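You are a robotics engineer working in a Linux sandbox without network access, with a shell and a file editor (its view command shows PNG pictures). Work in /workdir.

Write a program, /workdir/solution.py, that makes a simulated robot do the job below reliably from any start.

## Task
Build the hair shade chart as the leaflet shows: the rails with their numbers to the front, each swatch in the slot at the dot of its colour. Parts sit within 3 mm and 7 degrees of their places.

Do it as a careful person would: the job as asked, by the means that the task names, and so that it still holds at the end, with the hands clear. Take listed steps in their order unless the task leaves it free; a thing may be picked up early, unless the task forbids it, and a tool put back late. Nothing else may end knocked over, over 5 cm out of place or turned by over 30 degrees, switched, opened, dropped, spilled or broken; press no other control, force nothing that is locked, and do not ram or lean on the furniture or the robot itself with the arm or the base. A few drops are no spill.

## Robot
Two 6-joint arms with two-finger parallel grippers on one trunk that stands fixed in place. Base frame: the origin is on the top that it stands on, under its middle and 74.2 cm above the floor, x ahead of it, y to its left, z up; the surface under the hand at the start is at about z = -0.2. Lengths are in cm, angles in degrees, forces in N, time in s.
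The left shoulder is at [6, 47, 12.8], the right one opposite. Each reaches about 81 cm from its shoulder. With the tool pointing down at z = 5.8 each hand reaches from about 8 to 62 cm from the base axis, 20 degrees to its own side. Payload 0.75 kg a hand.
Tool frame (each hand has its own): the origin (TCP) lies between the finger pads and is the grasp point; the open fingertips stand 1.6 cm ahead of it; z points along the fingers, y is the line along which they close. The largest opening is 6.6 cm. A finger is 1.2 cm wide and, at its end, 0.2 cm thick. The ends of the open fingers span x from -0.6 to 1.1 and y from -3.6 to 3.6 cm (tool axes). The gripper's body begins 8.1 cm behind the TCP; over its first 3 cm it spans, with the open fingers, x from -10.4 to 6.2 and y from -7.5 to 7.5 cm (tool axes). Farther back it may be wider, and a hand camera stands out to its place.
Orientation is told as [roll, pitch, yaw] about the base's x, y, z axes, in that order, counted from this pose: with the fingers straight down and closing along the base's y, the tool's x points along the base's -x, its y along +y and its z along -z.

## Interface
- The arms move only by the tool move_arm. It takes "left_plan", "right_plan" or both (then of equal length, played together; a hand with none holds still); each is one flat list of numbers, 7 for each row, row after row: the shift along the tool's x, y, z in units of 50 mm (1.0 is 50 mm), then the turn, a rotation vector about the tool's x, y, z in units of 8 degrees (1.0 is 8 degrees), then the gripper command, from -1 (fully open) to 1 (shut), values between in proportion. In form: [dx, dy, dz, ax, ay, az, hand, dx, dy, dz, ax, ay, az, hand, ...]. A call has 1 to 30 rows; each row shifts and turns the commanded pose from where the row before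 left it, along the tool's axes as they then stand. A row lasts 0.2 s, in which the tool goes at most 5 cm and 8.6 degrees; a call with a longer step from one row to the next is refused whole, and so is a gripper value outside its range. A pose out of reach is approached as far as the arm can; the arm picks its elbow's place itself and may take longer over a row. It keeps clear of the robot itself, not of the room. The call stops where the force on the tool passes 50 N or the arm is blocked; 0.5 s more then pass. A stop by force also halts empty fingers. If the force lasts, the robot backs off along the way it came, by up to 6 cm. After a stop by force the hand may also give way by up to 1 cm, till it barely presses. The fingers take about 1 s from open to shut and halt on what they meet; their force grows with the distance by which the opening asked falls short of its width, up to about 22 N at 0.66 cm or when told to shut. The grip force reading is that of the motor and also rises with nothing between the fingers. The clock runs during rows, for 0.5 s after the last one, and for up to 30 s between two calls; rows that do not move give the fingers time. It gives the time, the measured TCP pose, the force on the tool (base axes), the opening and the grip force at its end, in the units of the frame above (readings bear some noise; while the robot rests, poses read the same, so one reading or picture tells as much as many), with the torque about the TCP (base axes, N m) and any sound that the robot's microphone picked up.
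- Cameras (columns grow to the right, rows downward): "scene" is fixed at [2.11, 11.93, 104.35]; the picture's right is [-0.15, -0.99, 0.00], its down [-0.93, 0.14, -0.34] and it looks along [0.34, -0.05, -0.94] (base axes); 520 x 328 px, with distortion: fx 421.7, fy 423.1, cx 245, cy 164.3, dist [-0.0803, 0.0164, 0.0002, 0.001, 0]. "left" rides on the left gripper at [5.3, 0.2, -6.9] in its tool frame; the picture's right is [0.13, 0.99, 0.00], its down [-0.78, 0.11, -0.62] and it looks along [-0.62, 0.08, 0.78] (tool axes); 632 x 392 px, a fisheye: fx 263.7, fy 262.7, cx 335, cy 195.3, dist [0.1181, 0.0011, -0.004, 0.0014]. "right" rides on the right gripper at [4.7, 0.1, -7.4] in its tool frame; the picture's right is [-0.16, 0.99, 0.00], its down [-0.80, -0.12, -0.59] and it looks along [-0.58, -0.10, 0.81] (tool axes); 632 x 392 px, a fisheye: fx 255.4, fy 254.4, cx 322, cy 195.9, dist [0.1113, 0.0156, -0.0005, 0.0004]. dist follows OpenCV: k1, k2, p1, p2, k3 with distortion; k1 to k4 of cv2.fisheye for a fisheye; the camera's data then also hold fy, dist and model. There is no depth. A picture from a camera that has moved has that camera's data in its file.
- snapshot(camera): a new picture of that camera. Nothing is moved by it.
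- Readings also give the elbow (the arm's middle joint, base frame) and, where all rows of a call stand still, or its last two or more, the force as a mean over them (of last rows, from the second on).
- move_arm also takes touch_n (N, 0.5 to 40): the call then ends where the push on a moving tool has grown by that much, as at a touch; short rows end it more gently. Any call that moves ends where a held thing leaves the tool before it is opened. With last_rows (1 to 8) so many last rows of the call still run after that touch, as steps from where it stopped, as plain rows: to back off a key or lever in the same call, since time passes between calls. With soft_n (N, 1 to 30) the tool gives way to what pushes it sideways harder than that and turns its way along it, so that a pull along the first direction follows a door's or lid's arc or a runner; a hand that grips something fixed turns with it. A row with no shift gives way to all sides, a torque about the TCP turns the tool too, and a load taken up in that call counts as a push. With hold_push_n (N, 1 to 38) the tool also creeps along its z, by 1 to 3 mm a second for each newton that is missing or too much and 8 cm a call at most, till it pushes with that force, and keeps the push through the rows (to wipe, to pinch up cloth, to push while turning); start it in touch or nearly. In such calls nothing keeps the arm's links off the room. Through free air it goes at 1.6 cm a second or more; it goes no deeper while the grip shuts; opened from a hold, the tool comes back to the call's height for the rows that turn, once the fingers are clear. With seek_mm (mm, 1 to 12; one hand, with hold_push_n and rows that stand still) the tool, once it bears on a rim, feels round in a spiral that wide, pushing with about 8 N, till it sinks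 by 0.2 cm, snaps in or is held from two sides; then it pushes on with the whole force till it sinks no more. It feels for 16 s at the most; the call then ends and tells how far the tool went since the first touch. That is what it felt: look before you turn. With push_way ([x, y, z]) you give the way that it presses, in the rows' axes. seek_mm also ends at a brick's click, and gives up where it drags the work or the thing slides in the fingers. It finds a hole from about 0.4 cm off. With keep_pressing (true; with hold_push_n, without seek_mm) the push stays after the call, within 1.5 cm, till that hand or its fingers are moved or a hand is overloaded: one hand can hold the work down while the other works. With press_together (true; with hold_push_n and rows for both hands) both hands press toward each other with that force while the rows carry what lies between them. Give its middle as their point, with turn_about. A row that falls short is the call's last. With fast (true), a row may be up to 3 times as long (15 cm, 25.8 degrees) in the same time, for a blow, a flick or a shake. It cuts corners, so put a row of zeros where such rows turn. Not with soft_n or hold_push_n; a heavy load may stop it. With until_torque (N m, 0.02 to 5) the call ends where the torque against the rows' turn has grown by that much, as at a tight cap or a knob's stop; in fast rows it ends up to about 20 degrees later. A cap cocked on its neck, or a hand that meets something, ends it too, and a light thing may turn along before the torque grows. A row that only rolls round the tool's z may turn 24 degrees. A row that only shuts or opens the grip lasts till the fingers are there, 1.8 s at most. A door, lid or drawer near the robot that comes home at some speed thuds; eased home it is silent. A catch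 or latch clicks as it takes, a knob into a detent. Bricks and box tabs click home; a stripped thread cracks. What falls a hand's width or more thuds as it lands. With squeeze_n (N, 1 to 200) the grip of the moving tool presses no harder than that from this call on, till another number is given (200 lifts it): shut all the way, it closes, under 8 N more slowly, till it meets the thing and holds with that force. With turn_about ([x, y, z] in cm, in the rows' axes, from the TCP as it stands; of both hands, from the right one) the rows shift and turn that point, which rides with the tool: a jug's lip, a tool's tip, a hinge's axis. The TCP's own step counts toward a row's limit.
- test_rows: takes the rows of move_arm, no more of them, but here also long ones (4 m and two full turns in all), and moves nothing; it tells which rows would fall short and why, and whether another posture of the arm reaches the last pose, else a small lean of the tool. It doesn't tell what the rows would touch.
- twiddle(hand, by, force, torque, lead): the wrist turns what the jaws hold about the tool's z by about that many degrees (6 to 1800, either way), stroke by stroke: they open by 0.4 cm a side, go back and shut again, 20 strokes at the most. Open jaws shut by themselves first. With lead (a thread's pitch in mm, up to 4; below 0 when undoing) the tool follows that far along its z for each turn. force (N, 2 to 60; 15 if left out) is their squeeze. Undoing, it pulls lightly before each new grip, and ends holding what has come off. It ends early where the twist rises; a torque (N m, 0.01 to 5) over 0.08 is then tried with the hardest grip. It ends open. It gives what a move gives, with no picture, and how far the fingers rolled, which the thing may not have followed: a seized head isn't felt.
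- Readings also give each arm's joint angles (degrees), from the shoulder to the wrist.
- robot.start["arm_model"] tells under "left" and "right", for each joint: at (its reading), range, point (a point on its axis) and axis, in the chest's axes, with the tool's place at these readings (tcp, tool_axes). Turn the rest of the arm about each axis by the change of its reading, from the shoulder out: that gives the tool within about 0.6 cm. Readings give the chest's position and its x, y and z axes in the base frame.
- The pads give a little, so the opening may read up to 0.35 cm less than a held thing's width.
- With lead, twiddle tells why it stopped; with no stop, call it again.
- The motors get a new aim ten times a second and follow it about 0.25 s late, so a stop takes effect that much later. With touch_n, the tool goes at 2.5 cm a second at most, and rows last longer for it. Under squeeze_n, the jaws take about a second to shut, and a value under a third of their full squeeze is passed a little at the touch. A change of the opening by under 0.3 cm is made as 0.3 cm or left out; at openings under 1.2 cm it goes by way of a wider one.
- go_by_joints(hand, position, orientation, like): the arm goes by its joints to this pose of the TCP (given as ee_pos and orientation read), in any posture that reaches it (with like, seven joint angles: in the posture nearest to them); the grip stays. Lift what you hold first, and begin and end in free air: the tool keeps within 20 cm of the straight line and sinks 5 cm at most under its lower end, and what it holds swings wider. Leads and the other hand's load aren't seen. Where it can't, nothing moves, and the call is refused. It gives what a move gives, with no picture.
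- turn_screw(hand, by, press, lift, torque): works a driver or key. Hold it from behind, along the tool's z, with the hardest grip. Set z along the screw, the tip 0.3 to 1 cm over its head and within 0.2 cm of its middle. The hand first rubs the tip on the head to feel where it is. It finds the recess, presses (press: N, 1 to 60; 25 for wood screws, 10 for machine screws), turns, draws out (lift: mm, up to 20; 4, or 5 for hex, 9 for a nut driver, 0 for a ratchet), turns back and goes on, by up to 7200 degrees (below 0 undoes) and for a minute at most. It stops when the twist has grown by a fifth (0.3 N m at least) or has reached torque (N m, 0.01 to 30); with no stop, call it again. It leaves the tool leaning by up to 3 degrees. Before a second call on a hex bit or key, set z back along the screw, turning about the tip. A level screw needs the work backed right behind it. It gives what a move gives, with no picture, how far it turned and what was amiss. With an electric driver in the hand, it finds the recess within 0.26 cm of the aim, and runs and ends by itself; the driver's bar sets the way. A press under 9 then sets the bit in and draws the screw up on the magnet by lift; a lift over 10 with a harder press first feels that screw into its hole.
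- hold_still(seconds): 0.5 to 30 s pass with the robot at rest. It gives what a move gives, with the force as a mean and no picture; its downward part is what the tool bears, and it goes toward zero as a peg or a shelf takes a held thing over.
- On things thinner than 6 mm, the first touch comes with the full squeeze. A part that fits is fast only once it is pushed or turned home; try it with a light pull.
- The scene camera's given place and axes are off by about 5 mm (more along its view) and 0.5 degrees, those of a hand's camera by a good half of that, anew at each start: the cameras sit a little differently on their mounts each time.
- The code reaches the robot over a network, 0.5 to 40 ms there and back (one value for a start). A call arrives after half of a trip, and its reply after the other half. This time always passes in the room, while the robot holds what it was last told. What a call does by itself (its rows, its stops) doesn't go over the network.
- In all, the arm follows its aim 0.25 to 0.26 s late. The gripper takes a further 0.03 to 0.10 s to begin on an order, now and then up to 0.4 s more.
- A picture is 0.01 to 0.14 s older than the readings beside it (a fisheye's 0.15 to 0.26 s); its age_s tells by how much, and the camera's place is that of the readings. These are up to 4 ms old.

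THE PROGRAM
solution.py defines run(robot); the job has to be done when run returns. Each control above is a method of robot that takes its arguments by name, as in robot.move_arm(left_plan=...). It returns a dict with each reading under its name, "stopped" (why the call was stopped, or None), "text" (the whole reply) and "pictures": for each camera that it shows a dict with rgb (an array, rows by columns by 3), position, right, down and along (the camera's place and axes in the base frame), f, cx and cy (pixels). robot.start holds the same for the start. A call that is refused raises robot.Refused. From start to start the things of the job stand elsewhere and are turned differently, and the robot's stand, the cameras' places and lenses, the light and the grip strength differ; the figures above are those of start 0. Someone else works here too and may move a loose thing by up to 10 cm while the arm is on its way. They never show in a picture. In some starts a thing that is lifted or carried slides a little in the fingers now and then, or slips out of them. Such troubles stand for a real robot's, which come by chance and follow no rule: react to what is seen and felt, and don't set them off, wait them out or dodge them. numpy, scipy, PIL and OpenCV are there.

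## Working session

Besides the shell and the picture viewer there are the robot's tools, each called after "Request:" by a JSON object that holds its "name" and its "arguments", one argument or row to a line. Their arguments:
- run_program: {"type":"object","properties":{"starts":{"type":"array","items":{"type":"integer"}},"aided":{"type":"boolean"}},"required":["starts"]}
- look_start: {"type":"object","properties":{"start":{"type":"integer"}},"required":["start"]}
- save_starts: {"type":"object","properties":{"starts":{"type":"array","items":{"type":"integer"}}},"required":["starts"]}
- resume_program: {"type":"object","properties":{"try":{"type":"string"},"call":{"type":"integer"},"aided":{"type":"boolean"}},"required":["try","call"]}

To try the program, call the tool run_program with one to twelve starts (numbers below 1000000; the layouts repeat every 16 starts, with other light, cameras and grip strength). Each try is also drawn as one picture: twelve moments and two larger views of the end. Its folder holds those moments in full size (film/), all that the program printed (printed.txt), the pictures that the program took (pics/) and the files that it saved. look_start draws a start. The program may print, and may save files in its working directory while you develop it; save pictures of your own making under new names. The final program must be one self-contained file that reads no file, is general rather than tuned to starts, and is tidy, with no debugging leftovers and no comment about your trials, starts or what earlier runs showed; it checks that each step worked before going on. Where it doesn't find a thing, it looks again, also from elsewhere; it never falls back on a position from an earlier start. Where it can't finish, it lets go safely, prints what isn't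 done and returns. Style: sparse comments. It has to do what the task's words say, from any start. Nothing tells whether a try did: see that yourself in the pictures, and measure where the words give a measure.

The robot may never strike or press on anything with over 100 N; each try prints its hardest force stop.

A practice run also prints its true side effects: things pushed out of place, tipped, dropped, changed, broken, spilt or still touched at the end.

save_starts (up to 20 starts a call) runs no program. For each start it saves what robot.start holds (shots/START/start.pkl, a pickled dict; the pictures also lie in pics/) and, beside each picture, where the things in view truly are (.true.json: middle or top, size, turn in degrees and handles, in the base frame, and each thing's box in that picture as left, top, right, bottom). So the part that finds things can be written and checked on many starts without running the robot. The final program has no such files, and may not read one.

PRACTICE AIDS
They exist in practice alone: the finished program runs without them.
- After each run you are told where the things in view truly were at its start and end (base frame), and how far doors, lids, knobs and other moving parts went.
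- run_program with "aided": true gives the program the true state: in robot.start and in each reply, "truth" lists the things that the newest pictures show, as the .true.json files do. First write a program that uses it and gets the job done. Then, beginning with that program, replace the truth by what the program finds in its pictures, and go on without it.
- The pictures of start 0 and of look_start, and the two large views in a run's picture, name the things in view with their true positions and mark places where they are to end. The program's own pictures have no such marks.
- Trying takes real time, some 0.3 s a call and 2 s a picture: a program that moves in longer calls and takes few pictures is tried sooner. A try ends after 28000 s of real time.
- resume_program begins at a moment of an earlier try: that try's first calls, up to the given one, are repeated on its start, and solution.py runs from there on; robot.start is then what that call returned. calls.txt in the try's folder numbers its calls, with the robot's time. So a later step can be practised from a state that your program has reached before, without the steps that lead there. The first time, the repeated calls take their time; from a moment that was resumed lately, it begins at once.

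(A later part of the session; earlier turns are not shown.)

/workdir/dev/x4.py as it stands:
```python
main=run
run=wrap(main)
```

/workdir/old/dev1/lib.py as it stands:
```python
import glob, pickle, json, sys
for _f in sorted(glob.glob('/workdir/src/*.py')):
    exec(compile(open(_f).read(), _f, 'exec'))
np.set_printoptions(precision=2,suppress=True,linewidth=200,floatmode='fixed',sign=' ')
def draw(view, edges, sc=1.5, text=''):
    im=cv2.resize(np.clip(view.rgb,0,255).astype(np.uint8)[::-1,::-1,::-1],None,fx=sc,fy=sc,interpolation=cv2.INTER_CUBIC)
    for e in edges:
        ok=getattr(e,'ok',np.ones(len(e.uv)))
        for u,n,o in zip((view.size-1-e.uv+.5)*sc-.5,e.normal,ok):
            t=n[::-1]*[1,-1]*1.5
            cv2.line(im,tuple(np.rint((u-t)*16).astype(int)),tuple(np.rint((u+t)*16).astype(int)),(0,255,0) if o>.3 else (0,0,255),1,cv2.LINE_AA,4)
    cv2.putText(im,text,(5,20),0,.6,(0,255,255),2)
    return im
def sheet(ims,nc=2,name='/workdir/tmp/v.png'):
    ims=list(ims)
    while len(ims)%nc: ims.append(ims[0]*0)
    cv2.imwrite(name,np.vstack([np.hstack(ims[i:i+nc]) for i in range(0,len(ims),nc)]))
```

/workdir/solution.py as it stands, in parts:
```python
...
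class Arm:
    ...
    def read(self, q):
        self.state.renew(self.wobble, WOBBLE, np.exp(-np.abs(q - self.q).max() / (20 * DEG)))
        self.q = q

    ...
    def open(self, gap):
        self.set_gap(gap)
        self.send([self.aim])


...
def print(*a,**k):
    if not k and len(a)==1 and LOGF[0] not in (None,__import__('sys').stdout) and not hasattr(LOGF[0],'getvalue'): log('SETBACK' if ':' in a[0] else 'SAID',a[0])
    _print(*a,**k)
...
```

```bash
cd /workdir && cat src/60_find.py src/75_look.py
```

```text
# ---------------------------------------------------------------- finding the things

# Colour of each shade's dot and of its tuft, by rail from the front to the back.
SHADES = {
    'natural': {'black': ((51, 44, 44), (13, 13, 14)), 'brown': ((112, 70, 50), (48, 28, 19)),
                'gold': ((197, 143, 70), (93, 60, 20)), 'beige': ((220, 188, 149), (131, 107, 77)),
                'white': ((235, 222, 211), (139, 134, 128))},
    'warm': {'red': ((188, 49, 55), (89, 13, 16)), 'orange': ((232, 117, 55), (124, 43, 12)),
             'yellow': ((241, 209, 78), (134, 106, 16)), 'pink': ((238, 143, 181), (145, 68, 97)),
             'cream': ((238, 222, 187), (134, 120, 89))},
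    'cool': {'purple': ((134, 69, 168), (48, 18, 75)), 'blue': ((65, 101, 191), (16, 28, 87)),
             'teal': ((53, 176, 177), (10, 79, 83)), 'green': ((88, 168, 78), (23, 75, 21)),
             'grey': ((176, 171, 173), (74, 75, 79))}}

FALLEN, TUMBLED = np.array([0.5, 0.5, 0.42, 3.2 * DEG, 8.2 * DEG, 2 * DEG]), spread(0.35, 0.3, 7, 10)


def least_match(shape):
    """A rail also matches fairly well where it is off by one slot."""
    return {SWATCH: 0.48, SIGN: 0.62, RAIL: 0.72}[shape]


def viewpoint(x, y, z, yaw=0, pitch=0):
    return shift((x, y, z)) @ turn(EZ, yaw) @ turn(EY, pitch) @ DOWN


def find_stand(world, arm):
    """Sets the chart frame on the large dark patch that the stand's edges fit."""
    view = arm.snapshot()
    bright = np.clip(cv2.blur(view.rgb.mean(2), (3, 3)) / np.percentile(view.rgb, 75), 0.2, 0.55)
    inside = [(x, y, z) for x, z in ((-6, 1.3), (-3.5, 1.3), (0, 3.3), (4, 5.3), (8, 6.8)) for y in range(-11, 12, 2)]
    around = [(-9.5, y, 0) for y in range(-12, 13, 2)] + [(x, y, 0) for x in range(-7, 4, 2) for y in (-14.3, 14.3)]
    places = flat_poses(np.arange(20, 48, 0.8), np.arange(-18, 22, 0.8), np.arange(-24, 25, 3))
    T, merit = (inv(view.read) @ places)[:, :3], 0
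    for points, sign in ((inside, -1), (around, 1)):
        for point in points:
            at = view.pixel(view.project(T @ (*point, world.scale())))
            merit += sign * np.where(view.beside_fingers[at], bright[at], 0.375) / len(points)
    before = world.memory()
    trials = [(0.5, before)]
    for place in distinct(places, merit, 2.0, 4):
        world.recall(before)
        world.origin = inv(shift(0.4 * EZ) @ place)
        world.fuse(view, arm)
        trials.append((world.stand.match, world.memory()))
    world.recall(max(trials, key=lambda trial: trial[0])[1])
    return world.stand.match > 0.5


def flat_poses(xs, ys, yaws):
    poses = np.array([turn(EZ, yaw) for yaw in yaws])[None].repeat(len(xs) * len(ys), 0)
    poses[:, :, :2, 3] += np.array(list(product(xs, ys)))[:, None]
    return poses.reshape(-1, 4, 4)


def fallen_poses(poses, ground, halves, steepest):
    """These flat poses of a rectangle, raised and tilted till it lies on the ground's things with its middle lowest."""
    def cells(P):
        return np.clip(4 * (P[..., :2] + 64), 0, 511).astype(np.int32)

    relief, fallen = np.zeros((512, 512), np.float32), []
    for P in sorted((apply(T, frame) for shape, T in ground for frame in shape.frames), key=lambda P: P[:, 2].max()):
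        cv2.fillConvexPoly(relief, cv2.convexHull(cells(P)), P[:, 2].max())
    xs, ys = (np.linspace(0.15 - half, half - 0.15, int(3 * half) + 1) for half in halves)
    slopes = np.tan(np.arange(-40, 41, 10) * DEG), np.tan(np.linspace(-steepest, steepest, 29) * DEG)
    for flat in np.array_split(poses, len(poses) // 400 + 1):
        at = cells(np.array(list(product(xs, ys, [0], [1]))) @ flat.transpose(0, 2, 1))
        height = relief[at[..., 1], at[..., 0]].reshape(-1, 1, len(xs), len(ys))
        height = (height - np.outer(slopes[0], xs)[..., None]).max(2, keepdims=True)
        height = (height - np.outer(slopes[1], ys)).max(3).reshape(len(flat), -1)
        angles = np.arctan(np.array(list(product(*slopes)))[height.argmin(1)]) * (-1, 1)
        lying = flat.copy()
        lying[:, :3, :3] = flat[:, :3, :3] @ Rotation.from_euler('yx', angles).as_matrix()
        lying[:, 2, 3] = height.min(1)
        fallen.append(lying[(0.3 < lying[:, 2, 3]) & (lying[:, 2, 3] < 9)])
    return np.vstack(fallen)


def distinct(poses, merit, apart, count):
    """The best poses, no two of them alike."""
    poses, kept = poses[np.argsort(-merit)[:200 * count]], []
    while len(poses) and len(kept) < count:
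        kept.append(poses[0])
        change = (poses - poses[0])[:, :3]
        moved = np.maximum(*np.linalg.norm([change[..., 3], 4 * change[..., 2]], axis=2))
        poses = poses[(moved > apart) | (np.abs(change[..., :3]).max((1, 2)) > 1.2)]
    return np.array(kept)


def likeness(shape, poses, views, tolerance, share=1.0):
    """How well the pictures' edges fit the shape at each pose, to within so many cm."""
    rows = shape.rows[RANDOM.random(len(shape.rows)) < share]
    good, total = np.zeros((2, len(poses)))
    for view, part in product(views, np.array_split(np.arange(len(poses)), len(poses) // 400 + 1)):
        T = inv(view.camera) @ poses[part]
        i, k = np.nonzero(facing(rows, -np.einsum('nij,ni->nj', T[:, :3, :3], T[:, :3, 3])))
        P = np.einsum('nij,nj->ni', T[i, :3, :3], rows[k, :3]) + T[i, :3, 3]
        uv = view.project(P)
        ok = view.beside_fingers[view.pixel(uv)]
        i, k, P, uv = i[ok], k[ok], P[ok], uv[ok]
        tangent, inward = (view.project(P + 0.1 * np.einsum('nij,nj->ni', T[i, :3, :3], rows[k, c:c + 3])) - uv
                           for c in (3, 6))
        d = view.chamfer(uv, across(tangent, inward), rows[k, 15])
        d /= np.maximum(1.8, tolerance * view.focal[0] / np.linalg.norm(P, axis=1))
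        weight = np.minimum(np.linalg.norm(tangent, axis=1) * 2.5, 1)
        good[part] += np.bincount(i, weight / (1 + d ** 2), len(part))
        total[part] += np.bincount(i, weight, len(part))
    return good / (total + 15 * share)


def improve(shape, poses, views, sigma, tries=14):
    """Lets each pose climb to the best fit near it; the moves are about the shape's middle."""
    middle, n = shape.frames[0].mean(0), len(poses)
    for size in 0.7 ** np.arange(6):
        moves = RANDOM.normal(size=(n * tries, 6)) * sigma * size
        moves[::tries] = 0
        trials = poses.repeat(tries, 0)
        turned = trials[:, :3, :3] @ Rotation.from_rotvec(moves[:, 3:]).as_matrix()
        trials[:, :3, 3] += moves[:, :3] + (trials[:, :3, :3] - turned) @ middle
        trials[:, :3, :3] = turned
        merit = likeness(shape, trials, views, sigma[0] * size).reshape(n, tries)
        poses = trials[np.arange(n) * tries + merit.argmax(1)]
    return poses, merit.max(1)


def fit(shape, T, views, screens, sigma):
    """Refines a pose in pictures whose cameras are known; also tells which part of its edges was found."""
    first, edges = T, [e for view in views for e in visible_edges(view, [(shape, T)], screens) if e]
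    for reach in (4, 3, 2, 2):
        A, moved = adjoint(T), to_twist(inv(first) @ T)
        for e in edges:
            e.project(T).measure(reach)
        H = sum((A.T @ e.information @ A for e in edges), np.diag(sigma ** -2.0))
        T = T @ from_twist(np.linalg.solve(H, sum(A.T @ e.pull for e in edges) - moved / sigma ** 2))
    return T, sum(e.found for e in edges) / (sum(e.expected for e in edges) + 8)


def outside(points, planes):
    """About how far each point lies outside a convex solid."""
    return (points @ planes[:, :3].T + planes[:, 3]).max(-1)


def overlap(a, A, b, B):
    core = 0.3 if a is SWATCH and b is not SWATCH else 0.7
    inner = apply(inv(B) @ A, np.vstack([core * frame + (1 - core) * frame.mean(0) for frame in a.frames]))
    return any(outside(inner, planes).min() < 0 for planes in b.solids)


def scan(shape, grids, views, screens, count):
    """Poses near those of the grids that the pictures bear out, with their match: the best first, none overlapping."""
    trials, found = [], []
    for poses, sigma in grids:
        for T in (T for other, T in screens if other is shape):
            poses = poses[outside((inv(T) @ poses)[:, :3] @ (*shape.frames[0].mean(0), 1), shape.solids[0]) > 0.3]
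        poses = distinct(poses, likeness(shape, poses, views, 1.2 * sigma[0], 0.35), 3 * sigma[0], 12 + 8 * count)
        poses = distinct(*improve(shape, poses, views, sigma, 10 + 60 // count), 4 * sigma[0], 6 + 2 * count)
        trials += [fit(shape, T, views, screens, sigma + RESTING) for T in poses]
    for T, match in sorted(trials, key=lambda trial: -trial[1]):
        if not any(overlap(shape, T, shape, other) for other, _ in found):
            found.append((T, match))
    return found


def hues(colours, whole_set):
    """Colours told against the mean of their whole set, which takes out the exposure and the colour cast."""
    logs = np.log(colours / np.mean(whole_set, (0, 1)) + 0.15)
    return logs - 0.8 * logs.mean(2, keepdims=True)


def colour_of(T, points, normals, views, screens):
    samples = []
    for view in views:
        shown = (unit(apply(inv(T), view.camera[:3, 3]) - points) * normals).sum(1) > 0.28
        samples.extend(colours_at(view, apply(T, points[shown]), screens))
    return np.median(samples, 0) if samples else np.full(3, 100.0)


def colour_patches(shape):
    """Points and normals on each of a rail's dots, or on a swatch's tuft."""
    if shape is RAIL:
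        square = np.array(list(product((-0.15, 0.15), (-0.15, 0.15), [0])))
        return [(square + (DOT_X, y, z), EZ) for _, y, z in SLOTS]
    points, normals = tuft_surface(np.arange(24)[:, None] * np.pi / 12, np.linspace(4.7, 6.7, 6))
    return [(points.reshape(-1, 3), normals.reshape(-1, 3))]


def same_tuft(colours, swatch):
    """Whether these colours are the one that the swatch showed at first, give or take the sheen."""
    change = colours - swatch.colours[0]
    return (np.ptp(change, axis=-1) < 32) & (np.abs(change.mean(-1) - 22) < 46)


def tinted(poses, views, swatches):
    """The poses that most often lay the foot on something bright and the tuft on the colour of one of the swatches."""
    votes = np.zeros(len(poses))
    for view in views:
        rgb, T = cv2.blur(view.rgb, (5, 5)), (inv(view.camera) @ poses)[:, :3]
        foot, tuft = rgb.min(2) > 140, np.any([same_tuft(rgb, swatch) for swatch in swatches], 0)
        for z in (0.4, 1, 1.6, 3.6, 4.5, 5.5, 6.5):
            votes += (foot if z < FOOT_HEIGHT else tuft)[view.pixel(view.project(T @ (0, 0, z, 1)))]
    return poses[np.argsort(-votes)[:2500]]


def resembles(swatch, T, views, screens):
    """Whether the pictures show the swatch's tuft and a bright foot at this pose."""
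    normals = np.repeat([EX, -EX, EY, -EY], 3, 0)
    foot = normals * (*FOOT_HALF, 0) + np.outer([0.4, 1, 1.4] * 4, EZ)
    return (same_tuft(colour_of(T, *colour_patches(SWATCH)[0], views, screens), swatch)
            and colour_of(T, foot, normals, views, screens).mean() > (130 if toppled(T) else 65))


def identify(world, kind, found, views):
    """Tells by their colours which of the missing rails or swatches were found."""
    shape, missing = kind[0].shape, [thing for thing in kind if thing.rest is None]
    screens = world.placed() + [(shape, T) for T in found]
    seen = [[colour_of(T, *patch, views, screens) for patch in colour_patches(shape)] for T in found]
    wanted = hues([t.shades for t in missing], [t.shades for t in kind])
    offered = hues(seen, [t.colours for t in kind if t.colours] or seen)
    costs = ((wanted[:, None, :, None] - offered[:, None]) ** 2).sum(4)
    totals = [[c[linear_sum_assignment(c)].sum() for c in row] for row in costs]
    for i, j in zip(*linear_sum_assignment(totals)):
        pocket = [shift(p) for p in POCKETS if near(shape, found[j], shift(p))]
        level = tilt_of(found[j]) < 3 or shape is RAIL
        missing[i].put(*((pocket[0], RACKED) if pocket else (found[j], RESTING if level else TUMBLED / 2)))
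        if shape is RAIL and not missing[i].colours:
            for swatch, slot in zip(world.rows[kind.index(missing[i])], linear_sum_assignment(costs[i, j])[1]):
                swatch.seat = SLOTS[slot] - SLOT_DEPTH * EZ
        missing[i].colours = missing[i].colours or seen[j]


def likely_poses(shape, lo, hi, ground):
    """Grids of poses in a region, with their coarseness. With the ground given, the part may have fallen onto it."""
    def grid(step, yaws, *footprints):
        poses = flat_poses(np.arange(lo[0], hi[0], step), np.arange(lo[1], hi[1], step), yaws)
        return np.vstack([poses] + [fallen_poses(poses, ground, *footprint) for footprint in footprints])

    if shape is SWATCH:
        yield grid(0.6, [-45, 0, 45, 90] if ground else [0]), spread(0.3, 0.02, 0.2, 15)
        if ground:
            lying = grid(0.7, np.r_[0:360:15], ((0.8, 3), 28), ((0.8, 2), 56))
            yield lying @ ON_BACK, TUMBLED * (1, 1, 0.4, 1, 0.3, 1)
            yield lying @ ON_SIDE, TUMBLED * (1, 1, 0.4, 0.3, 1, 1)
            yield grid(0.6, np.r_[-60:91:30], (FOOT_HALF, 14)), TUMBLED
    elif not ground:
        yield grid(1, np.r_[-32:33:4] if shape is SIGN else np.r_[-32:33:4, 148:213:4]), spread(0.5, 0.02, 0.2, 2)
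    elif shape is RAIL:
        yield grid(1, np.r_[0:360:4], ((RAIL_HALF, 12.65), 28)), FALLEN
    else:
        upright = grid(1, np.r_[-32:33:4], ((SIGN_HALF, 10), 28))
        yield np.vstack([upright @ turn(EY, lean) for lean in range(-40, 41, 8)]), FALLEN


def find(world, kind, views, lo, hi, ground=None):
    """Looks in a region for the missing ones of these like parts, and tells whether none is left."""
    def credible(T, match):
        fallen = coloured and (toppled(T) or T[2, 3] > 1)
        rivals = [other for other in world.known() if fallen or other in (world.stand, *kind)]
        if any(overlap(shape, T, other.shape, other.pose()) for other in rivals):
            return False
        if shape is not SWATCH:
            return match > 0.62 and tilt_of(T) < 50
        return (match > (0.48 if T[2, 3] < 0.3 and not toppled(T) else 0.56)
                and (not coloured or any(resembles(swatch, T, views, screens) for swatch in missing)))

    shape, missing, screens = kind[0].shape, [thing for thing in kind if thing.rest is None], world.placed()
    coloured = shape is SWATCH and all(swatch.colours for swatch in missing)
    grids = [(tinted(poses, views, missing) if coloured else poses, sigma)
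             for poses, sigma in likely_poses(shape, lo, hi, ground)]
    found = [T for T, match in scan(shape, grids, views, screens, len(missing)) if credible(T, match)][:len(missing)]
    if found and shape is SIGN:
        world.sign.put(found[0], RESTING)
    elif found:
        identify(world, kind, found, views)
    return len(found) == len(missing)


def locate(world, thing, rest, views):
    """Finds how a part lies that should have come to rest at this pose, and its match. It is lost if it is not near."""
    shape, screens = thing.shape, world.placed([thing])
    raised = np.array([shift(z * EZ) @ rest for z in np.linspace(0, 2, 30)])
    seated = [rest @ turn(EY, lean) for lean in ((0, 3, -3) if shape is SIGN else (0,))]
    trials = [fit(shape, T, views, screens, UNSETTLED)
              for T in [*seated, *distinct(*improve(shape, raised, views, spread(0.6, 0.5, 4, 4)), 0.25, 6)]]
    T, match = max(trials, key=lambda trial: trial[1] + 0.08 * near(shape, trial[0], rest))
    thing.put(T, UNSETTLED / 3)
    thing.mounted = near(shape, T, thing.home())
    if match < least_match(shape) - 0.1:
        thing.lose()
    return match


def near(shape, T, seat):
    """Whether a part is down in its seat, where it may lean a little."""
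    off = apply(inv(seat) @ T, shape.frames[0]) - shape.frames[0]
    return abs(off[:, 2].mean()) < 0.32 and (np.abs(off) < (0.9, 0.7, 0.5)).all()


# ---------------------------------------------------------------- looking around

SHOVED = spread(0.4, 0, 0, 1.5)


def travel(world, arm, goal):
    arm.go(*route(world, arm, goal))


def park(world, arm):
    if np.linalg.norm((post_of(arm) - arm.hand())[:3, 3]) > 3:
        travel(world, arm, post_of(arm))
        arm.open(7)


def tour(world, arm, stops):
    views = []
    for stop in stops:
        travel(world, arm, viewpoint(*stop))
        if arm.gap < 6:
            arm.open(7)
        views.append(world.look(arm, (world.stand, SHOVED, world.stand.pose())))
    return views


def survey(world):
    """Finds everything and, on the way, the errors of both arms."""
    left, right = world.arms
    right.jump((24, -30, 26))
    for x, y in ((27, 7), (22, 14), (24, 1), (32, 12)):
        left.jump((x, y, 25))
        if find_stand(world, left):
            break
    else:
        raise Setback('the stand was not found')
    for arm, kinds, stops in (
            (left, [([world.sign], (0, 18), (24, 40)), (world.rails, (-18, 20), (14, 39))],
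             [(-6, 12, 22, -30), (-2, 14, 21, -80), (0, 31, 21, -90), (-8, 32, 20, -40), (-12, 29, 19),
              (-3, 24, 21, 10)]),
            (right, [(world.swatches, (-17, -48), (17, -12))],
             [(-8, -18, 23, 20), (-2, -16, 19, 80), (0, -32, 20, 85), (-9, -36, 18, 30), (-12, -28, 18),
              (-4, -23, 19, -15), (2, -30, 19)])):
        views = tour(world, arm, stops)
        arm.sight_fingers(views)
        more = [(x, y * arm.side, 18, -yaw * arm.side) for x, y, yaw in
                ((3, 34, 50), (-9, 22, -20), (-14, 33, 15), (5, 23, 10), (-5, 38, 70), (-5, 29, 0))]
        for kind, lo, hi in kinds:
            while not find(world, kind, views[2:][-6:], lo, hi) and more:
                for thing in kind:
                    thing.rest, thing.colours = None, []
                views += tour(world, arm, [more.pop() for _ in range(3)])


def gone(world, views):
    """The loose parts that these pictures do not show where they were."""
    def support(thing):
        edges = [view.edges[thing] for view in views if thing in view.edges]
        return (sum(e.found for e in edges) + 12) / (sum(e.expected for e in edges) + 15)
    return [thing for thing in world.known()[2:] if not thing.mounted and support(thing) < 0.42]


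def found_at_home(world, thing, views):
    """Whether a part that was lost close to its place is seen in it or on it."""
    if thing.seat is None or thing.parent.rest is None or np.linalg.norm(thing.last - thing.home()[:2, 3]) > 6:
        return False
    if locate(world, thing, thing.home(), views) < 0.8 and not thing.mounted:
        thing.lose()
    return thing.rest is not None


def search(world, thing):
    """Looks for a lost part: round the place where it was last, and then all over the mat."""
    kind = [other for other in world.things if other.shape is thing.shape]
    wider = sorted(((-4, -22), (-2, -36), (-11, -5), (-11, 12), (0, 29)), key=lambda p: np.linalg.norm(p - thing.last))
    for focus in np.array([thing.last, *wider]):
        arm = world.left if focus[1] > 4 else world.right
        park(world, world.other(arm))
        stops = [(*np.clip(focus + ahead * about_z(yaw * DEG)[:2, 0], (-15, -44), (9, 44)), 21, yaw)
                 for yaw, ahead in np.array([(0, -7), (0, 3), (40, -2), (80, -7), (80, 3)]) * (-arm.side, 1)]
        views = tour(world, arm, stops)
        ground, doubted = world.placed(), {other: other.pose() for other in gone(world, views)}
        for other in doubted:
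            other.lose()
        if not found_at_home(world, thing, views):
            find(world, kind, views, focus - 14, focus + 14, ground)
        for other, T in doubted.items():
            if other.rest is None:
                locate(world, other, T, views)
        if thing.rest is not None:
            return
```

```bash
cd /workdir && cat src/70_plan.py
```

```text
# ---------------------------------------------------------------- planning

DETOUR = 3.5  # the cost of putting a part down on its way


class Solids:
    """Shapes at their poses, for telling how near they come to others."""

    def __init__(self, placed):
        self.points = [apply(T, frame) for shape, T in placed for frame in shape.frames]
        self.planes = [planes @ inv(T) for shape, T in placed for planes in shape.solids]
        self.lo, self.hi = np.array([(P.min(0), P.max(0)) for P in self.points]).transpose(1, 0, 2)

    def room(self, placed, most=1.2):
        other = Solids(placed)
        gaps = np.maximum(self.lo[:, None] - other.hi, other.lo - self.hi[:, None]).max(2)
        for i, j in zip(*np.nonzero(gaps < most)):
            if gaps[i, j] < most:
                pairs = (self.points[i], other.planes[j]), (other.points[j], self.planes[i])
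                most = min(most, max(gaps[i, j], min(outside(*pair).min() for pair in pairs)))
        return most


class Hold:
    """A way to hold a part. In the grip's frame the fingers close along x and lean along y, away from their arm.

    The camera rides on the arm's side if camera is 1, and on the other one if it is -1.
    """

    def __init__(self, grip, width, spare, lean, camera, cost):
        self.grip, self.width, self.gap = grip, width, width + spare
        self.lean, self.camera, self.cost = lean, camera, cost

    def hand(self, arm, T, height=0):
        attitude = turn(EX, -arm.side * self.lean) @ turn(EZ, -90 * arm.side * self.camera) @ DOWN
        return T @ self.grip @ shift(height * EZ) @ attitude @ shift(-TIP * arm.world.scale())

    def depth(self, shape):
        """How far the fingertips reach below the part's top."""
        return apply(inv(self.grip), np.vstack(shape.frames))[:, 2].max()


def holds_for(shape, T):
    if shape is SIGN:
        return [Hold(shift((0, y, SIGN_HEIGHT - 2)), 2 * SIGN_HALF, 2.0, lean, camera,
                     abs(lean - 5) / 15 + y / 3 - camera / 2)
                for y, lean, camera in product((0, 2, 4, 6), (0, 10, 18, 25, 32, 40, 48, 56, 64), (1, -1))]
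    if shape is RAIL:
        wall = SLOTS[0, 0] - SLOT_HALF + RAIL_HALF
        ways = list(product((0, SLOTS[1, 1]), (0, 6, 12, 20), (1, -1)))
        return ([Hold(shift((0, y, 0.7)), 2 * RAIL_HALF, 0.8, lean, camera, lean / 15 + y / 2 - camera / 2)
                 for y, lean, camera in ways]
                + [Hold(shift((wall / 2 - RAIL_HALF, y - lean / 90, 0.85 + lean / 70)), wall, 0.8, lean, camera,
                        lean / 10 + y / 2 - camera / 2) for y, lean, camera in ways])
    if toppled(T):
        posture = posture_of(T)
        z, foot, tuft = (0.35, 2 * FOOT_HALF[1], 2.5) if posture is ON_BACK else (0.7, 2 * FOOT_HALF[0], 1.3)
        return [Hold(inv(posture) @ shift((0, y, z + abs(lean) / 250 + abs(roll) / 90)) @ turn(EY, roll), width, spare,
                     lean, camera, abs(lean) / 40 + abs(roll) / 10 + max(y, 0) - spare)
                for (y, width), spare, roll, lean, camera in product(
                    ((-1.5, foot), (2.5, tuft)), (1.3, 0.7), (0, 20, -20), range(-42, 43, 14), (1, -1))]
    return [Hold(shift(z * EZ), 2 * FOOT_HALF[0], spare, lean, camera, abs(lean - 10) / 20 + z / 2 - spare - camera)
            for z, spare, lean, camera in product((2.1, 4.6), (1.0, 0.6), (-10, 0, 10, 18, 25, 32, 42), (1, -1))]


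class Fit:
    """How a kind of part goes home.

    Slanted by a roll and a pitch, it lands with its first lead point near the mouth, is drawn to a stop and is then
    levelled, keeping one of the rolls. The mouth lies rim above the seat.
    """

    def __init__(self, leads, rim, slant, rolls, landing, stop, swing, aim):
        self.leads, self.rim, self.slant, self.rolls = np.array(leads), rim, slant, rolls
        self.landing, self.stop, self.swing, self.aim = np.array(landing), np.array(stop), swing, aim

    def pose(self, home, aside, height, slant):
        lead, tilt = self.leads[0], turn(EY, -slant[0]) @ turn(EX, slant[1])
        return home @ shift(lead + (*aside, self.rim + height)) @ tilt @ shift(-lead)

    def entry_slant(self, roll):
        return max(roll, self.slant[0]), self.slant[1]

    def depth(self, roll):
        return min(self.rim - 0.25, 0.1 + 5 / (roll + 1))

    def tightest(self, home, roll):
        """The poses at which the hand has the least room: where it lets go and where the part lands."""
        return [self.pose(home, (0, 0), -self.depth(roll), (roll, 0)),
                self.pose(home, self.landing, -0.3, self.entry_slant(roll))]

    def miss(self, thing):
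        """Where the lead points are, counted from their mouths."""
        return apply(inv(thing.home()) @ thing.pose(), self.leads) - self.leads - self.rim * EZ


def fit_of(shape, arm):
    s = arm.side
    if shape is SIGN:
        return Fit(leads=[-10 * s * EY, 10 * s * EY], rim=GROOVE_DEPTH, slant=(0, 4 * s), rolls=(0,),
                   landing=(0, 0.7 * s), stop=(0, -0.25 * s), swing=0.12, aim=0.05)
    if shape is RAIL:
        return Fit(leads=[-PEG_Y * s * EY, PEG_Y * s * EY], rim=1.42, slant=(0, 3 * s), rolls=(0, 3, 6),
                   landing=(0, 0), stop=(0, 0), swing=0.1, aim=0.08)
    return Fit(leads=[(-FOOT_HALF[0], FOOT_HALF[1] * s, 0)], rim=SLOT_DEPTH, slant=(8, -6 * s), rolls=(0, 3, 5, 7, 9),
               landing=(0.3, -0.35 * s), stop=(-0.3, 0.3 * s), swing=0, aim=0.15)


def reaches(arm, hand):
    q = arm.joints_for(hand)
    return (arm.chain.stretch(arm.chain.forward(q)) < REACH and abs(q[5]) < 168 * DEG and 20 * DEG < q[4] < WRIST_BEND
            and abs(q[3]) < 100 * DEG)


def approach_cost(arm, shape, hold, poses, obstacles):
    """How tight it is for the hand at these poses of a part and on the way up from the first."""
    hands = [hold.hand(arm, T) for T in poses]
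    hands += [hold.hand(arm, poses[0], height) for height in (1.2, 2.5, hold.depth(shape) + 1.5)]
    body = np.vstack(arm.parts(hands[0])[1][0].frames)
    if apply(hands[0], body)[:, 2].min() < 0.7 or not all(reaches(arm, hand) for hand in hands):
        return np.inf
    room = obstacles.room(sum((arm.parts(hand, hold.gap) for hand in hands), []), 0.5)
    reserve = REACH - arm.chain.stretch(arm.world.to_base(hands[len(poses) - 1]))
    return 25 * (0.5 - room) ** 2 + 30 * max(0, 0.05 - room) + max(0, (2.5 if shape is SIGN else 1) - reserve) ** 2


class Plan:
    def __init__(self, cost, arm=None, hold=None, spot=None, roll=0):
        self.cost, self.arm, self.hold, self.spot, self.roll = cost, arm, hold, spot, roll

    def __lt__(self, other):
        return self.cost < other.cost


def post_of(arm):
    """The pose from which an idle hand watches the stand."""
    return viewpoint(-13, 22 * arm.side, 14, -52 * arm.side, -25)


def plan_carry(world, thing, source, spots=()):
    """The best way to bring a part from a pose to its home, or else to one of some spots on the mat."""
    holds, best = sorted(holds_for(thing.shape, source), key=lambda hold: hold.cost), Plan(np.inf)
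    arms = [(arm, world.obstacles([thing], idle.parts(post_of(idle), 6.6)))
            for arm, idle in (world.arms, world.arms[::-1]) if arm.side * source[1, 3] > -13]
    for hold, (arm, obstacles) in product(holds, arms):
        if hold.cost >= best.cost:
            break
        fit = fit_of(thing.shape, arm)
        failures = sum(np.allclose(grip, hold.grip, atol=0.4) for grip in thing.failed_grips)
        first = hold.cost + failures + approach_cost(arm, thing.shape, hold, [source], obstacles)
        for spot, roll in product(spots, [0]) if spots else product([None], fit.rolls):
            if first + roll / 5 < best.cost:
                poses = [spot] if spots else fit.tightest(thing.home(), roll)
                cost = first + roll / 5 + approach_cost(arm, thing.shape, hold, poses, obstacles)
                best = min(best, Plan(cost, arm, hold, spot, roll))
    return best


def free_spots(world, thing, places):
    obstacles = world.obstacles([thing])
    return [spot for spot in (shift((x, y, 0)) for x, y in places) if obstacles.room([(thing.shape, spot)]) > 1]


def resting_place(world, plan, thing, source):
    """Where to put down a held part that cannot go home: on a free spot of the mat, or else where it came from."""
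    def cost(spot):
        return approach_cost(plan.arm, thing.shape, plan.hold, [spot], obstacles) + abs(spot[1, 3]) / 20

    obstacles = world.obstacles([thing])
    places = {SWATCH: product([-11.5], range(-32, 30, 6)), RAIL: product(range(-10, 9, 2), [29]), SIGN: []}
    return min(free_spots(world, thing, places[thing.shape]), key=cost, default=source)


def plan_righting(world, swatch, spot):
    """Stands a fallen swatch up on a spot, or first lays it there if the hand has no room to lean where it is."""
    source, standing = swatch.pose(), [spot @ turn(EZ, yaw) for yaw in (-70, 70, -35, 35, 0)]
    best = plan_carry(world, swatch, source, standing)
    if best.cost > DETOUR:
        lying = [spot @ turn(EZ, yaw) @ posture_of(source) for yaw in range(0, 181, 45)]
        lying = [T for T in lying if plan_carry(world, swatch, T, standing).cost < DETOUR]
        best = min(best, plan_carry(world, swatch, source, lying or standing))
    return best


def plan_relay(world, thing, spot):
    relay = plan_carry(world, thing, thing.pose(), [spot])
    relay.cost += DETOUR + plan_carry(world, thing, spot).cost
    return relay


def plan_step(world, thing):
    """The next carry for a part: home if an arm can do that well, or else to a spot on the mat for a new grip."""
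    fallen = thing.shape is SWATCH and toppled(thing.pose())
    best = Plan(np.inf) if fallen else plan_carry(world, thing, thing.pose())
    spots = [] if thing is world.sign else free_spots(world, thing, product([-11.5], (-2, -8, 2.5)))
    for i, spot in enumerate(spots):
        if best.cost > DETOUR + 2 * i:
            best = min(best, (plan_righting if fallen else plan_relay)(world, thing, spot))
    return best


def raised(hand, height):
    return shift(max(0, height - apply(hand, TIP)[2]) * EZ) @ hand


def route(world, arm, goal):
    """The stops of a low way to a pose on which the hand and its load keep clear of everything."""
    start, other = arm.hand(), world.other(arm)
    load = [thing for thing in world.things if thing.holder is arm]
    obstacles, tried = world.obstacles(load, other.parts(other.hand())), []
    for height in np.arange(min(max(apply(start, TIP)[2], apply(goal, TIP)[2]), 21), 27, 2.5):
        for via in ((), (-3, 14 * arm.side), (-2, 27 * arm.side)):
            stops = [raised(start, height), raised(goal, height)]
            if via:
                stops[1:1] = [pose(stop[:3, :3], (*via, stop[2, 3])) for stop in stops]
            path = arm.path(stops[1:], 2.0, arm.joints_for(stops[0]))
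            room = obstacles.room([part for hand in map(arm.hand, path) for part in
                                   arm.parts(hand) + [(thing.shape, hand @ thing.local()) for thing in load]])
            if room > 1:
                return stops + [goal]
            tried.append((room, stops))
    return max(tried, key=lambda trial: trial[0])[1] + [goal]
```

```bash
cd /workdir && cat src/80_job.py
```

```text
# ---------------------------------------------------------------- handling

NUDGED = spread(0.15, 0.02, 1.5, 3)
SLID = np.array([0.04, 0.01, 0.04, 0.7 * DEG, 2.5 * DEG, 0.2 * DEG])


def bring(thing, *poses, speed=0.5, free=True):
    thing.holder.go(*[T @ inv(thing.local()) for T in poses], speed=speed, free=free)


def rise(arm, height, way=EZ):
    arm.go(shift(height * way) @ arm.hand(), speed=0.8)


def holding(arm, hold):
    return abs(arm.gap * arm.world.scale() + 0.1 - hold.width) < 0.15 + 0.15 * hold.width


def watch(world, thing, hold, both=False):
    """Sees, from that hand or from both, how the part lies in the fingers now."""
    arm = thing.holder
    if not holding(arm, hold):
        raise Setback('it slipped from the fingers')
    world.loosen([thing], SLID, arm.tips())
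    for eye in (world.other(arm), arm) if both else (arm,):
        world.look(eye, (thing.parent, SHOVED, world.stand.pose()), (thing, SLID * (20, 1, 15, 3, 6, 1), arm.tips()))


def take(world, plan, thing):
    arm, hold = plan.arm, plan.hold
    depth = hold.depth(thing.shape)
    arm.set_gap(hold.gap + 1)
    travel(world, arm, hold.hand(arm, thing.pose(), depth + 1.5))
    footing = shift(apply(thing.pose(), thing.shape.frames[0].mean(0)) * (1, 1, 0))
    world.loosen([thing], spread(0.12, 0.01, 0.1, 1.2), footing)
    moved = gone(world, [world.look(arm, (thing, 3 * NUDGED, footing))])
    found_again = np.linalg.norm(thing.pose()[:2, 3] - thing.last) < 0.5
    if thing.match < least_match(thing.shape) and not found_again and thing not in moved:
        moved.append(thing)
    for other in moved:
        other.lose()
    if moved:
        raise Setback(f'the {moved[0].name} is not where it was')
    arm.set_gap(hold.gap)
    for height in (depth + 0.4, min(0.6 * depth, 1), 0):
        arm.go(hold.hand(arm, thing.pose(), height), speed=0.5)
    arm.open(0)
    if not holding(arm, hold):
        thing.lose()
        raise Setback('the fingers missed it')
    world.loosen([thing], NUDGED, shift(thing.pose()[:3, 3]))
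    world.look(arm)
    thing.pass_to(arm)
    thing.clamp(hold.grip)


def lift(world, plan, thing):
    arm, source = plan.arm, thing.pose()
    try:
        bring(thing, shift(2.8 * EZ) @ source)
    except Setback:
        bring(thing, shift(2.8 * EZ) @ source, speed=0.25)
    if arm.force[2] < -12:
        bring(thing, source, free=False)
        arm.open(plan.hold.gap)
        raise Setback('it is stuck')
    watch(world, thing, plan.hold)


def release(world, plan, thing, rest):
    """Lets go of a part that should come to rest at this pose, withdraws the hand and sees from two sides if it did."""
    arm, grip = plan.arm, rest @ plan.hold.grip
    arm.open(plan.hold.gap + (1.2 if toppled(grip) else 0))
    thing.put(rest, UNSETTLED)
    rise(arm, plan.hold.depth(thing.shape) + 1.5, grip[:3, 2])
    locate(world, thing, rest, [world.look(arm), world.look(world.other(arm))])


def straighten(world, plan, sign):
    """Pinches the sign upright if it has tipped against the wall of its groove, and lets it settle in the fingers."""
    for _ in range(5):
        if not sign.mounted or abs(apply(inv(sign.home()) @ sign.pose(), SIGN_HEIGHT * EZ)[0]) < 0.35:
            return
        for height in (1, 0):
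            plan.arm.go(plan.hold.hand(plan.arm, sign.home(), height), speed=0.5)
        for gap in (0, plan.hold.width + 0.27):
            plan.arm.open(gap)
        release(world, plan, sign, sign.home())


def set_down(world, plan, thing):
    travel(world, plan.arm, shift(2 * EZ) @ plan.spot @ inv(thing.local()))
    watch(world, thing, plan.hold)
    bring(thing, shift(0.5 * EZ) @ plan.spot)
    for press in (0.08, 0.2):
        bring(thing, shift(-press * EZ) @ plan.spot, speed=0.2, free=False)
        if (thing.pose() - plan.spot)[2, 3] < 0.15:
            break
    release(world, plan, thing, plan.spot)


def swinging(thing, first, last, reach):
    """Poses from first to last between which the wrist swings the part to and fro along x."""
    arm, poses = thing.holder, []
    wrist = apply(inv(thing.local()), arm.chain.wrist * arm.world.scale())
    for i in range(6 if reach else 0):
        swing = shift(wrist) @ turn(EY, (-1) ** i * reach / wrist[2] / DEG) @ shift(-wrist)
        poses.append(first @ from_twist(to_twist(inv(first) @ last) * (i + 1) / 6) @ swing)
    return poses + [last]


def engage(world, plan, thing, fit, attempt):
    """One go at getting all the lead points through their mouths."""
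    slant, depth = fit.entry_slant(plan.roll), fit.depth(plan.roll)
    swing, long = fit.swing * min(1 + attempt / 2, 2), len(fit.leads) > 1
    landing, stop = min(1 + attempt / 4, 1.5) * np.array([fit.landing, fit.stop])

    def at(aside, height, tilt=slant):
        return fit.pose(thing.home(), aside, height, tilt)

    def push(*poses, speed):
        bring(thing, *poses, speed=speed, free=False)
        world.loosen(world.family(world.stand), spread(0.06, 0, 0, 0.25), world.stand.pose())
        world.loosen(world.family(thing.parent), spread(0.02, 0, 0, 0.1), thing.parent.pose())

    for height in (0.6, 0.4, 0.3, 0.25):
        bring(thing, at(landing, height))
        off = np.abs(fit.miss(thing)[0, :2] - landing).max()
        if off < fit.aim:
            break
    if off > 0.45:
        return False
    dip = swinging(thing, at(landing, 0.2), at(landing, -0.3), swing)
    for further in (1, 1.7, 2.2):
        push(*dip, at(stop * further, -0.55), at(stop / 2, -0.8), speed=0.2)
        if long:
            watch(world, thing, plan.hold, thing is world.sign)
        miss, dip = fit.miss(thing)[0], []
        if miss[2] > -0.08:
            return False
        if miss[2] < -0.4 and not (long and miss[:2] @ unit(stop) < -0.08):
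            break
    for _ in range(2):
        aside = np.clip(fit.miss(thing)[0, :2], -np.abs(stop), np.abs(stop))
        push(*swinging(thing, thing.pose(), at(aside, -depth, (plan.roll, 0)), swing), speed=0.4)
        watch(world, thing, plan.hold, thing is world.sign or attempt > 0)
        least = -fit.miss(thing)[:, 2].max()
        if not 0.33 < least < depth - 0.4:
            break
    return least > 0.33 and (np.abs(fit.miss(thing)[:, :2]) < (0.5, 0.7)).all()


def insert(world, plan, thing):
    arm, fit = plan.arm, fit_of(thing.shape, plan.arm)

    def above():
        return fit.pose(thing.home(), fit.landing, 1.3, fit.entry_slant(plan.roll))

    travel(world, arm, above() @ inv(thing.local()))
    for attempt in range(10 if thing is world.sign else 5):
        watch(world, thing, plan.hold, thing is world.sign or attempt > 0)
        if thing.shape is SWATCH and tilt_of(inv(arm.hand()) @ plan.hold.hand(arm, thing.pose())) > 15:
            raise Setback('it has turned in the fingers')
        try:
            if engage(world, plan, thing, fit, attempt):
                break
        except Setback:
            if not holding(arm, plan.hold):
                raise
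        bring(thing, shift(max(0, 0.6 - fit.miss(thing)[:, 2].min()) * EZ) @ thing.pose(), above())
    else:
        raise Setback('it does not go in')
    release(world, plan, thing, thing.home())
    if thing is world.sign:
        straighten(world, plan, thing)


def let_go(world, plan, thing, source):
    """Frees the hand after a setback. A part that it still holds is put down first."""
    arm, hold = plan.arm, plan.hold
    if thing.holder and holding(arm, hold):
        plan.spot = resting_place(world, plan, thing, source)
        with suppress(Setback):
            rise(arm, 2)
            set_down(world, plan, thing)
            return thing.lose()
    with suppress(Setback):
        arm.open(max(hold.gap, arm.gap + 0.6))
    if thing.holder:
        thing.lose()
    rise(arm, 6)


def carry(world, plan, thing):
    source = thing.pose()
    park(world, world.other(plan.arm))
    try:
        take(world, plan, thing)
        lift(world, plan, thing)
        (insert if plan.spot is None else set_down)(world, plan, thing)
    except Setback:
        if thing.rest is not None and (not thing.holder or holding(plan.arm, plan.hold)):
            thing.failed_grips.append(plan.hold.grip)
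        let_go(world, plan, thing, source)
        raise


# ---------------------------------------------------------------- the job

def install(world, thing):
    thing.searched = False
    for _ in range(9):
        if thing.mounted or thing.parent not in world.family(world.stand):
            return
        try:
            for lost in world.things:
                if lost.rest is None and not lost.searched:
                    search(world, lost)
                    lost.searched = True
            plan = Plan(np.inf) if thing.rest is None else plan_step(world, thing)
            if plan.cost > 25:
                return
            carry(world, plan, thing)
        except Setback as setback:
            print(f'{thing.name}: {setback}')


def fill(world, row):
    """Fills a rail outwards from where the right arm's reach ends, so that no swatch is in a camera's way."""
    row, far = sorted(row, key=lambda swatch: -swatch.seat[1]), []
    while row and row[0].rest is not None and plan_step(world, row[0]).spot is not None:
        far.insert(0, row.pop(0))
    for swatch in far + row:
        install(world, swatch)


def inspect(world):
    """Checks from four sides that every part still sits in its place."""
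    views = []
    for arm in world.arms:
        park(world, arm)
    for arm in world.arms:
        views += tour(world, arm, [(-6, 7 * arm.side, 21, -20 * arm.side, -5)])
        park(world, arm)
        views.append(world.look(arm))
    for thing in world.family(world.stand)[1:]:
        if thing.parent.rest is not None:
            locate(world, thing, thing.home(), views)


def undone(world):
    return [thing.name for thing in world.things[2:] if thing not in world.family(world.stand)]


def build(world):
    survey(world)
    for _ in range(3):
        for thing in [world.sign] + world.rails:
            install(world, thing)
        for rail, row in zip(world.rails[::-1], world.rows[::-1]):
            fill(world, [swatch for swatch in row if rail.mounted and not swatch.mounted])
        inspect(world)
        if not undone(world):
            break


def run(robot):
    world = World(robot)
    try:
        build(world)
    except (Setback, robot.Refused) as setback:
        print(f'Stopped: {setback}')
        for arm in world.arms:
            with suppress(Setback, robot.Refused):
                arm.go(raised(arm.hand(), 20))
    print('Not in place: ' + ', '.join(undone(world)) if undone(world) else 'The chart is complete.')
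```

```bash
cd /workdir && export OMP_NUM_THREADS=1 && python3 dev/smoke.py dev/x4.py 008_start1 | tail -1; cat src/*.py > solution.py && python3 -c "
import ast,sys
src=open('solution.py').read(); ast.parse(src); print(len(src.splitlines()), max(len(l) for l in src.splitlines()))
import solution; print(solution.run)"; grep -n "open(\|truth\|debug\|pickle" solution.py | grep -v "arm.open\|def open" ; md5sum solution.py; cp solution.py old/final_035.py; df -h /workdir | tail -1
```

```text
The chart is complete.
1771 120
<function run at 0x7ff4436649a0>
fe47dbe23305cea8e2ba18430003e0f7  solution.py
/dev/vda        252G   18G   64G  22% /
```

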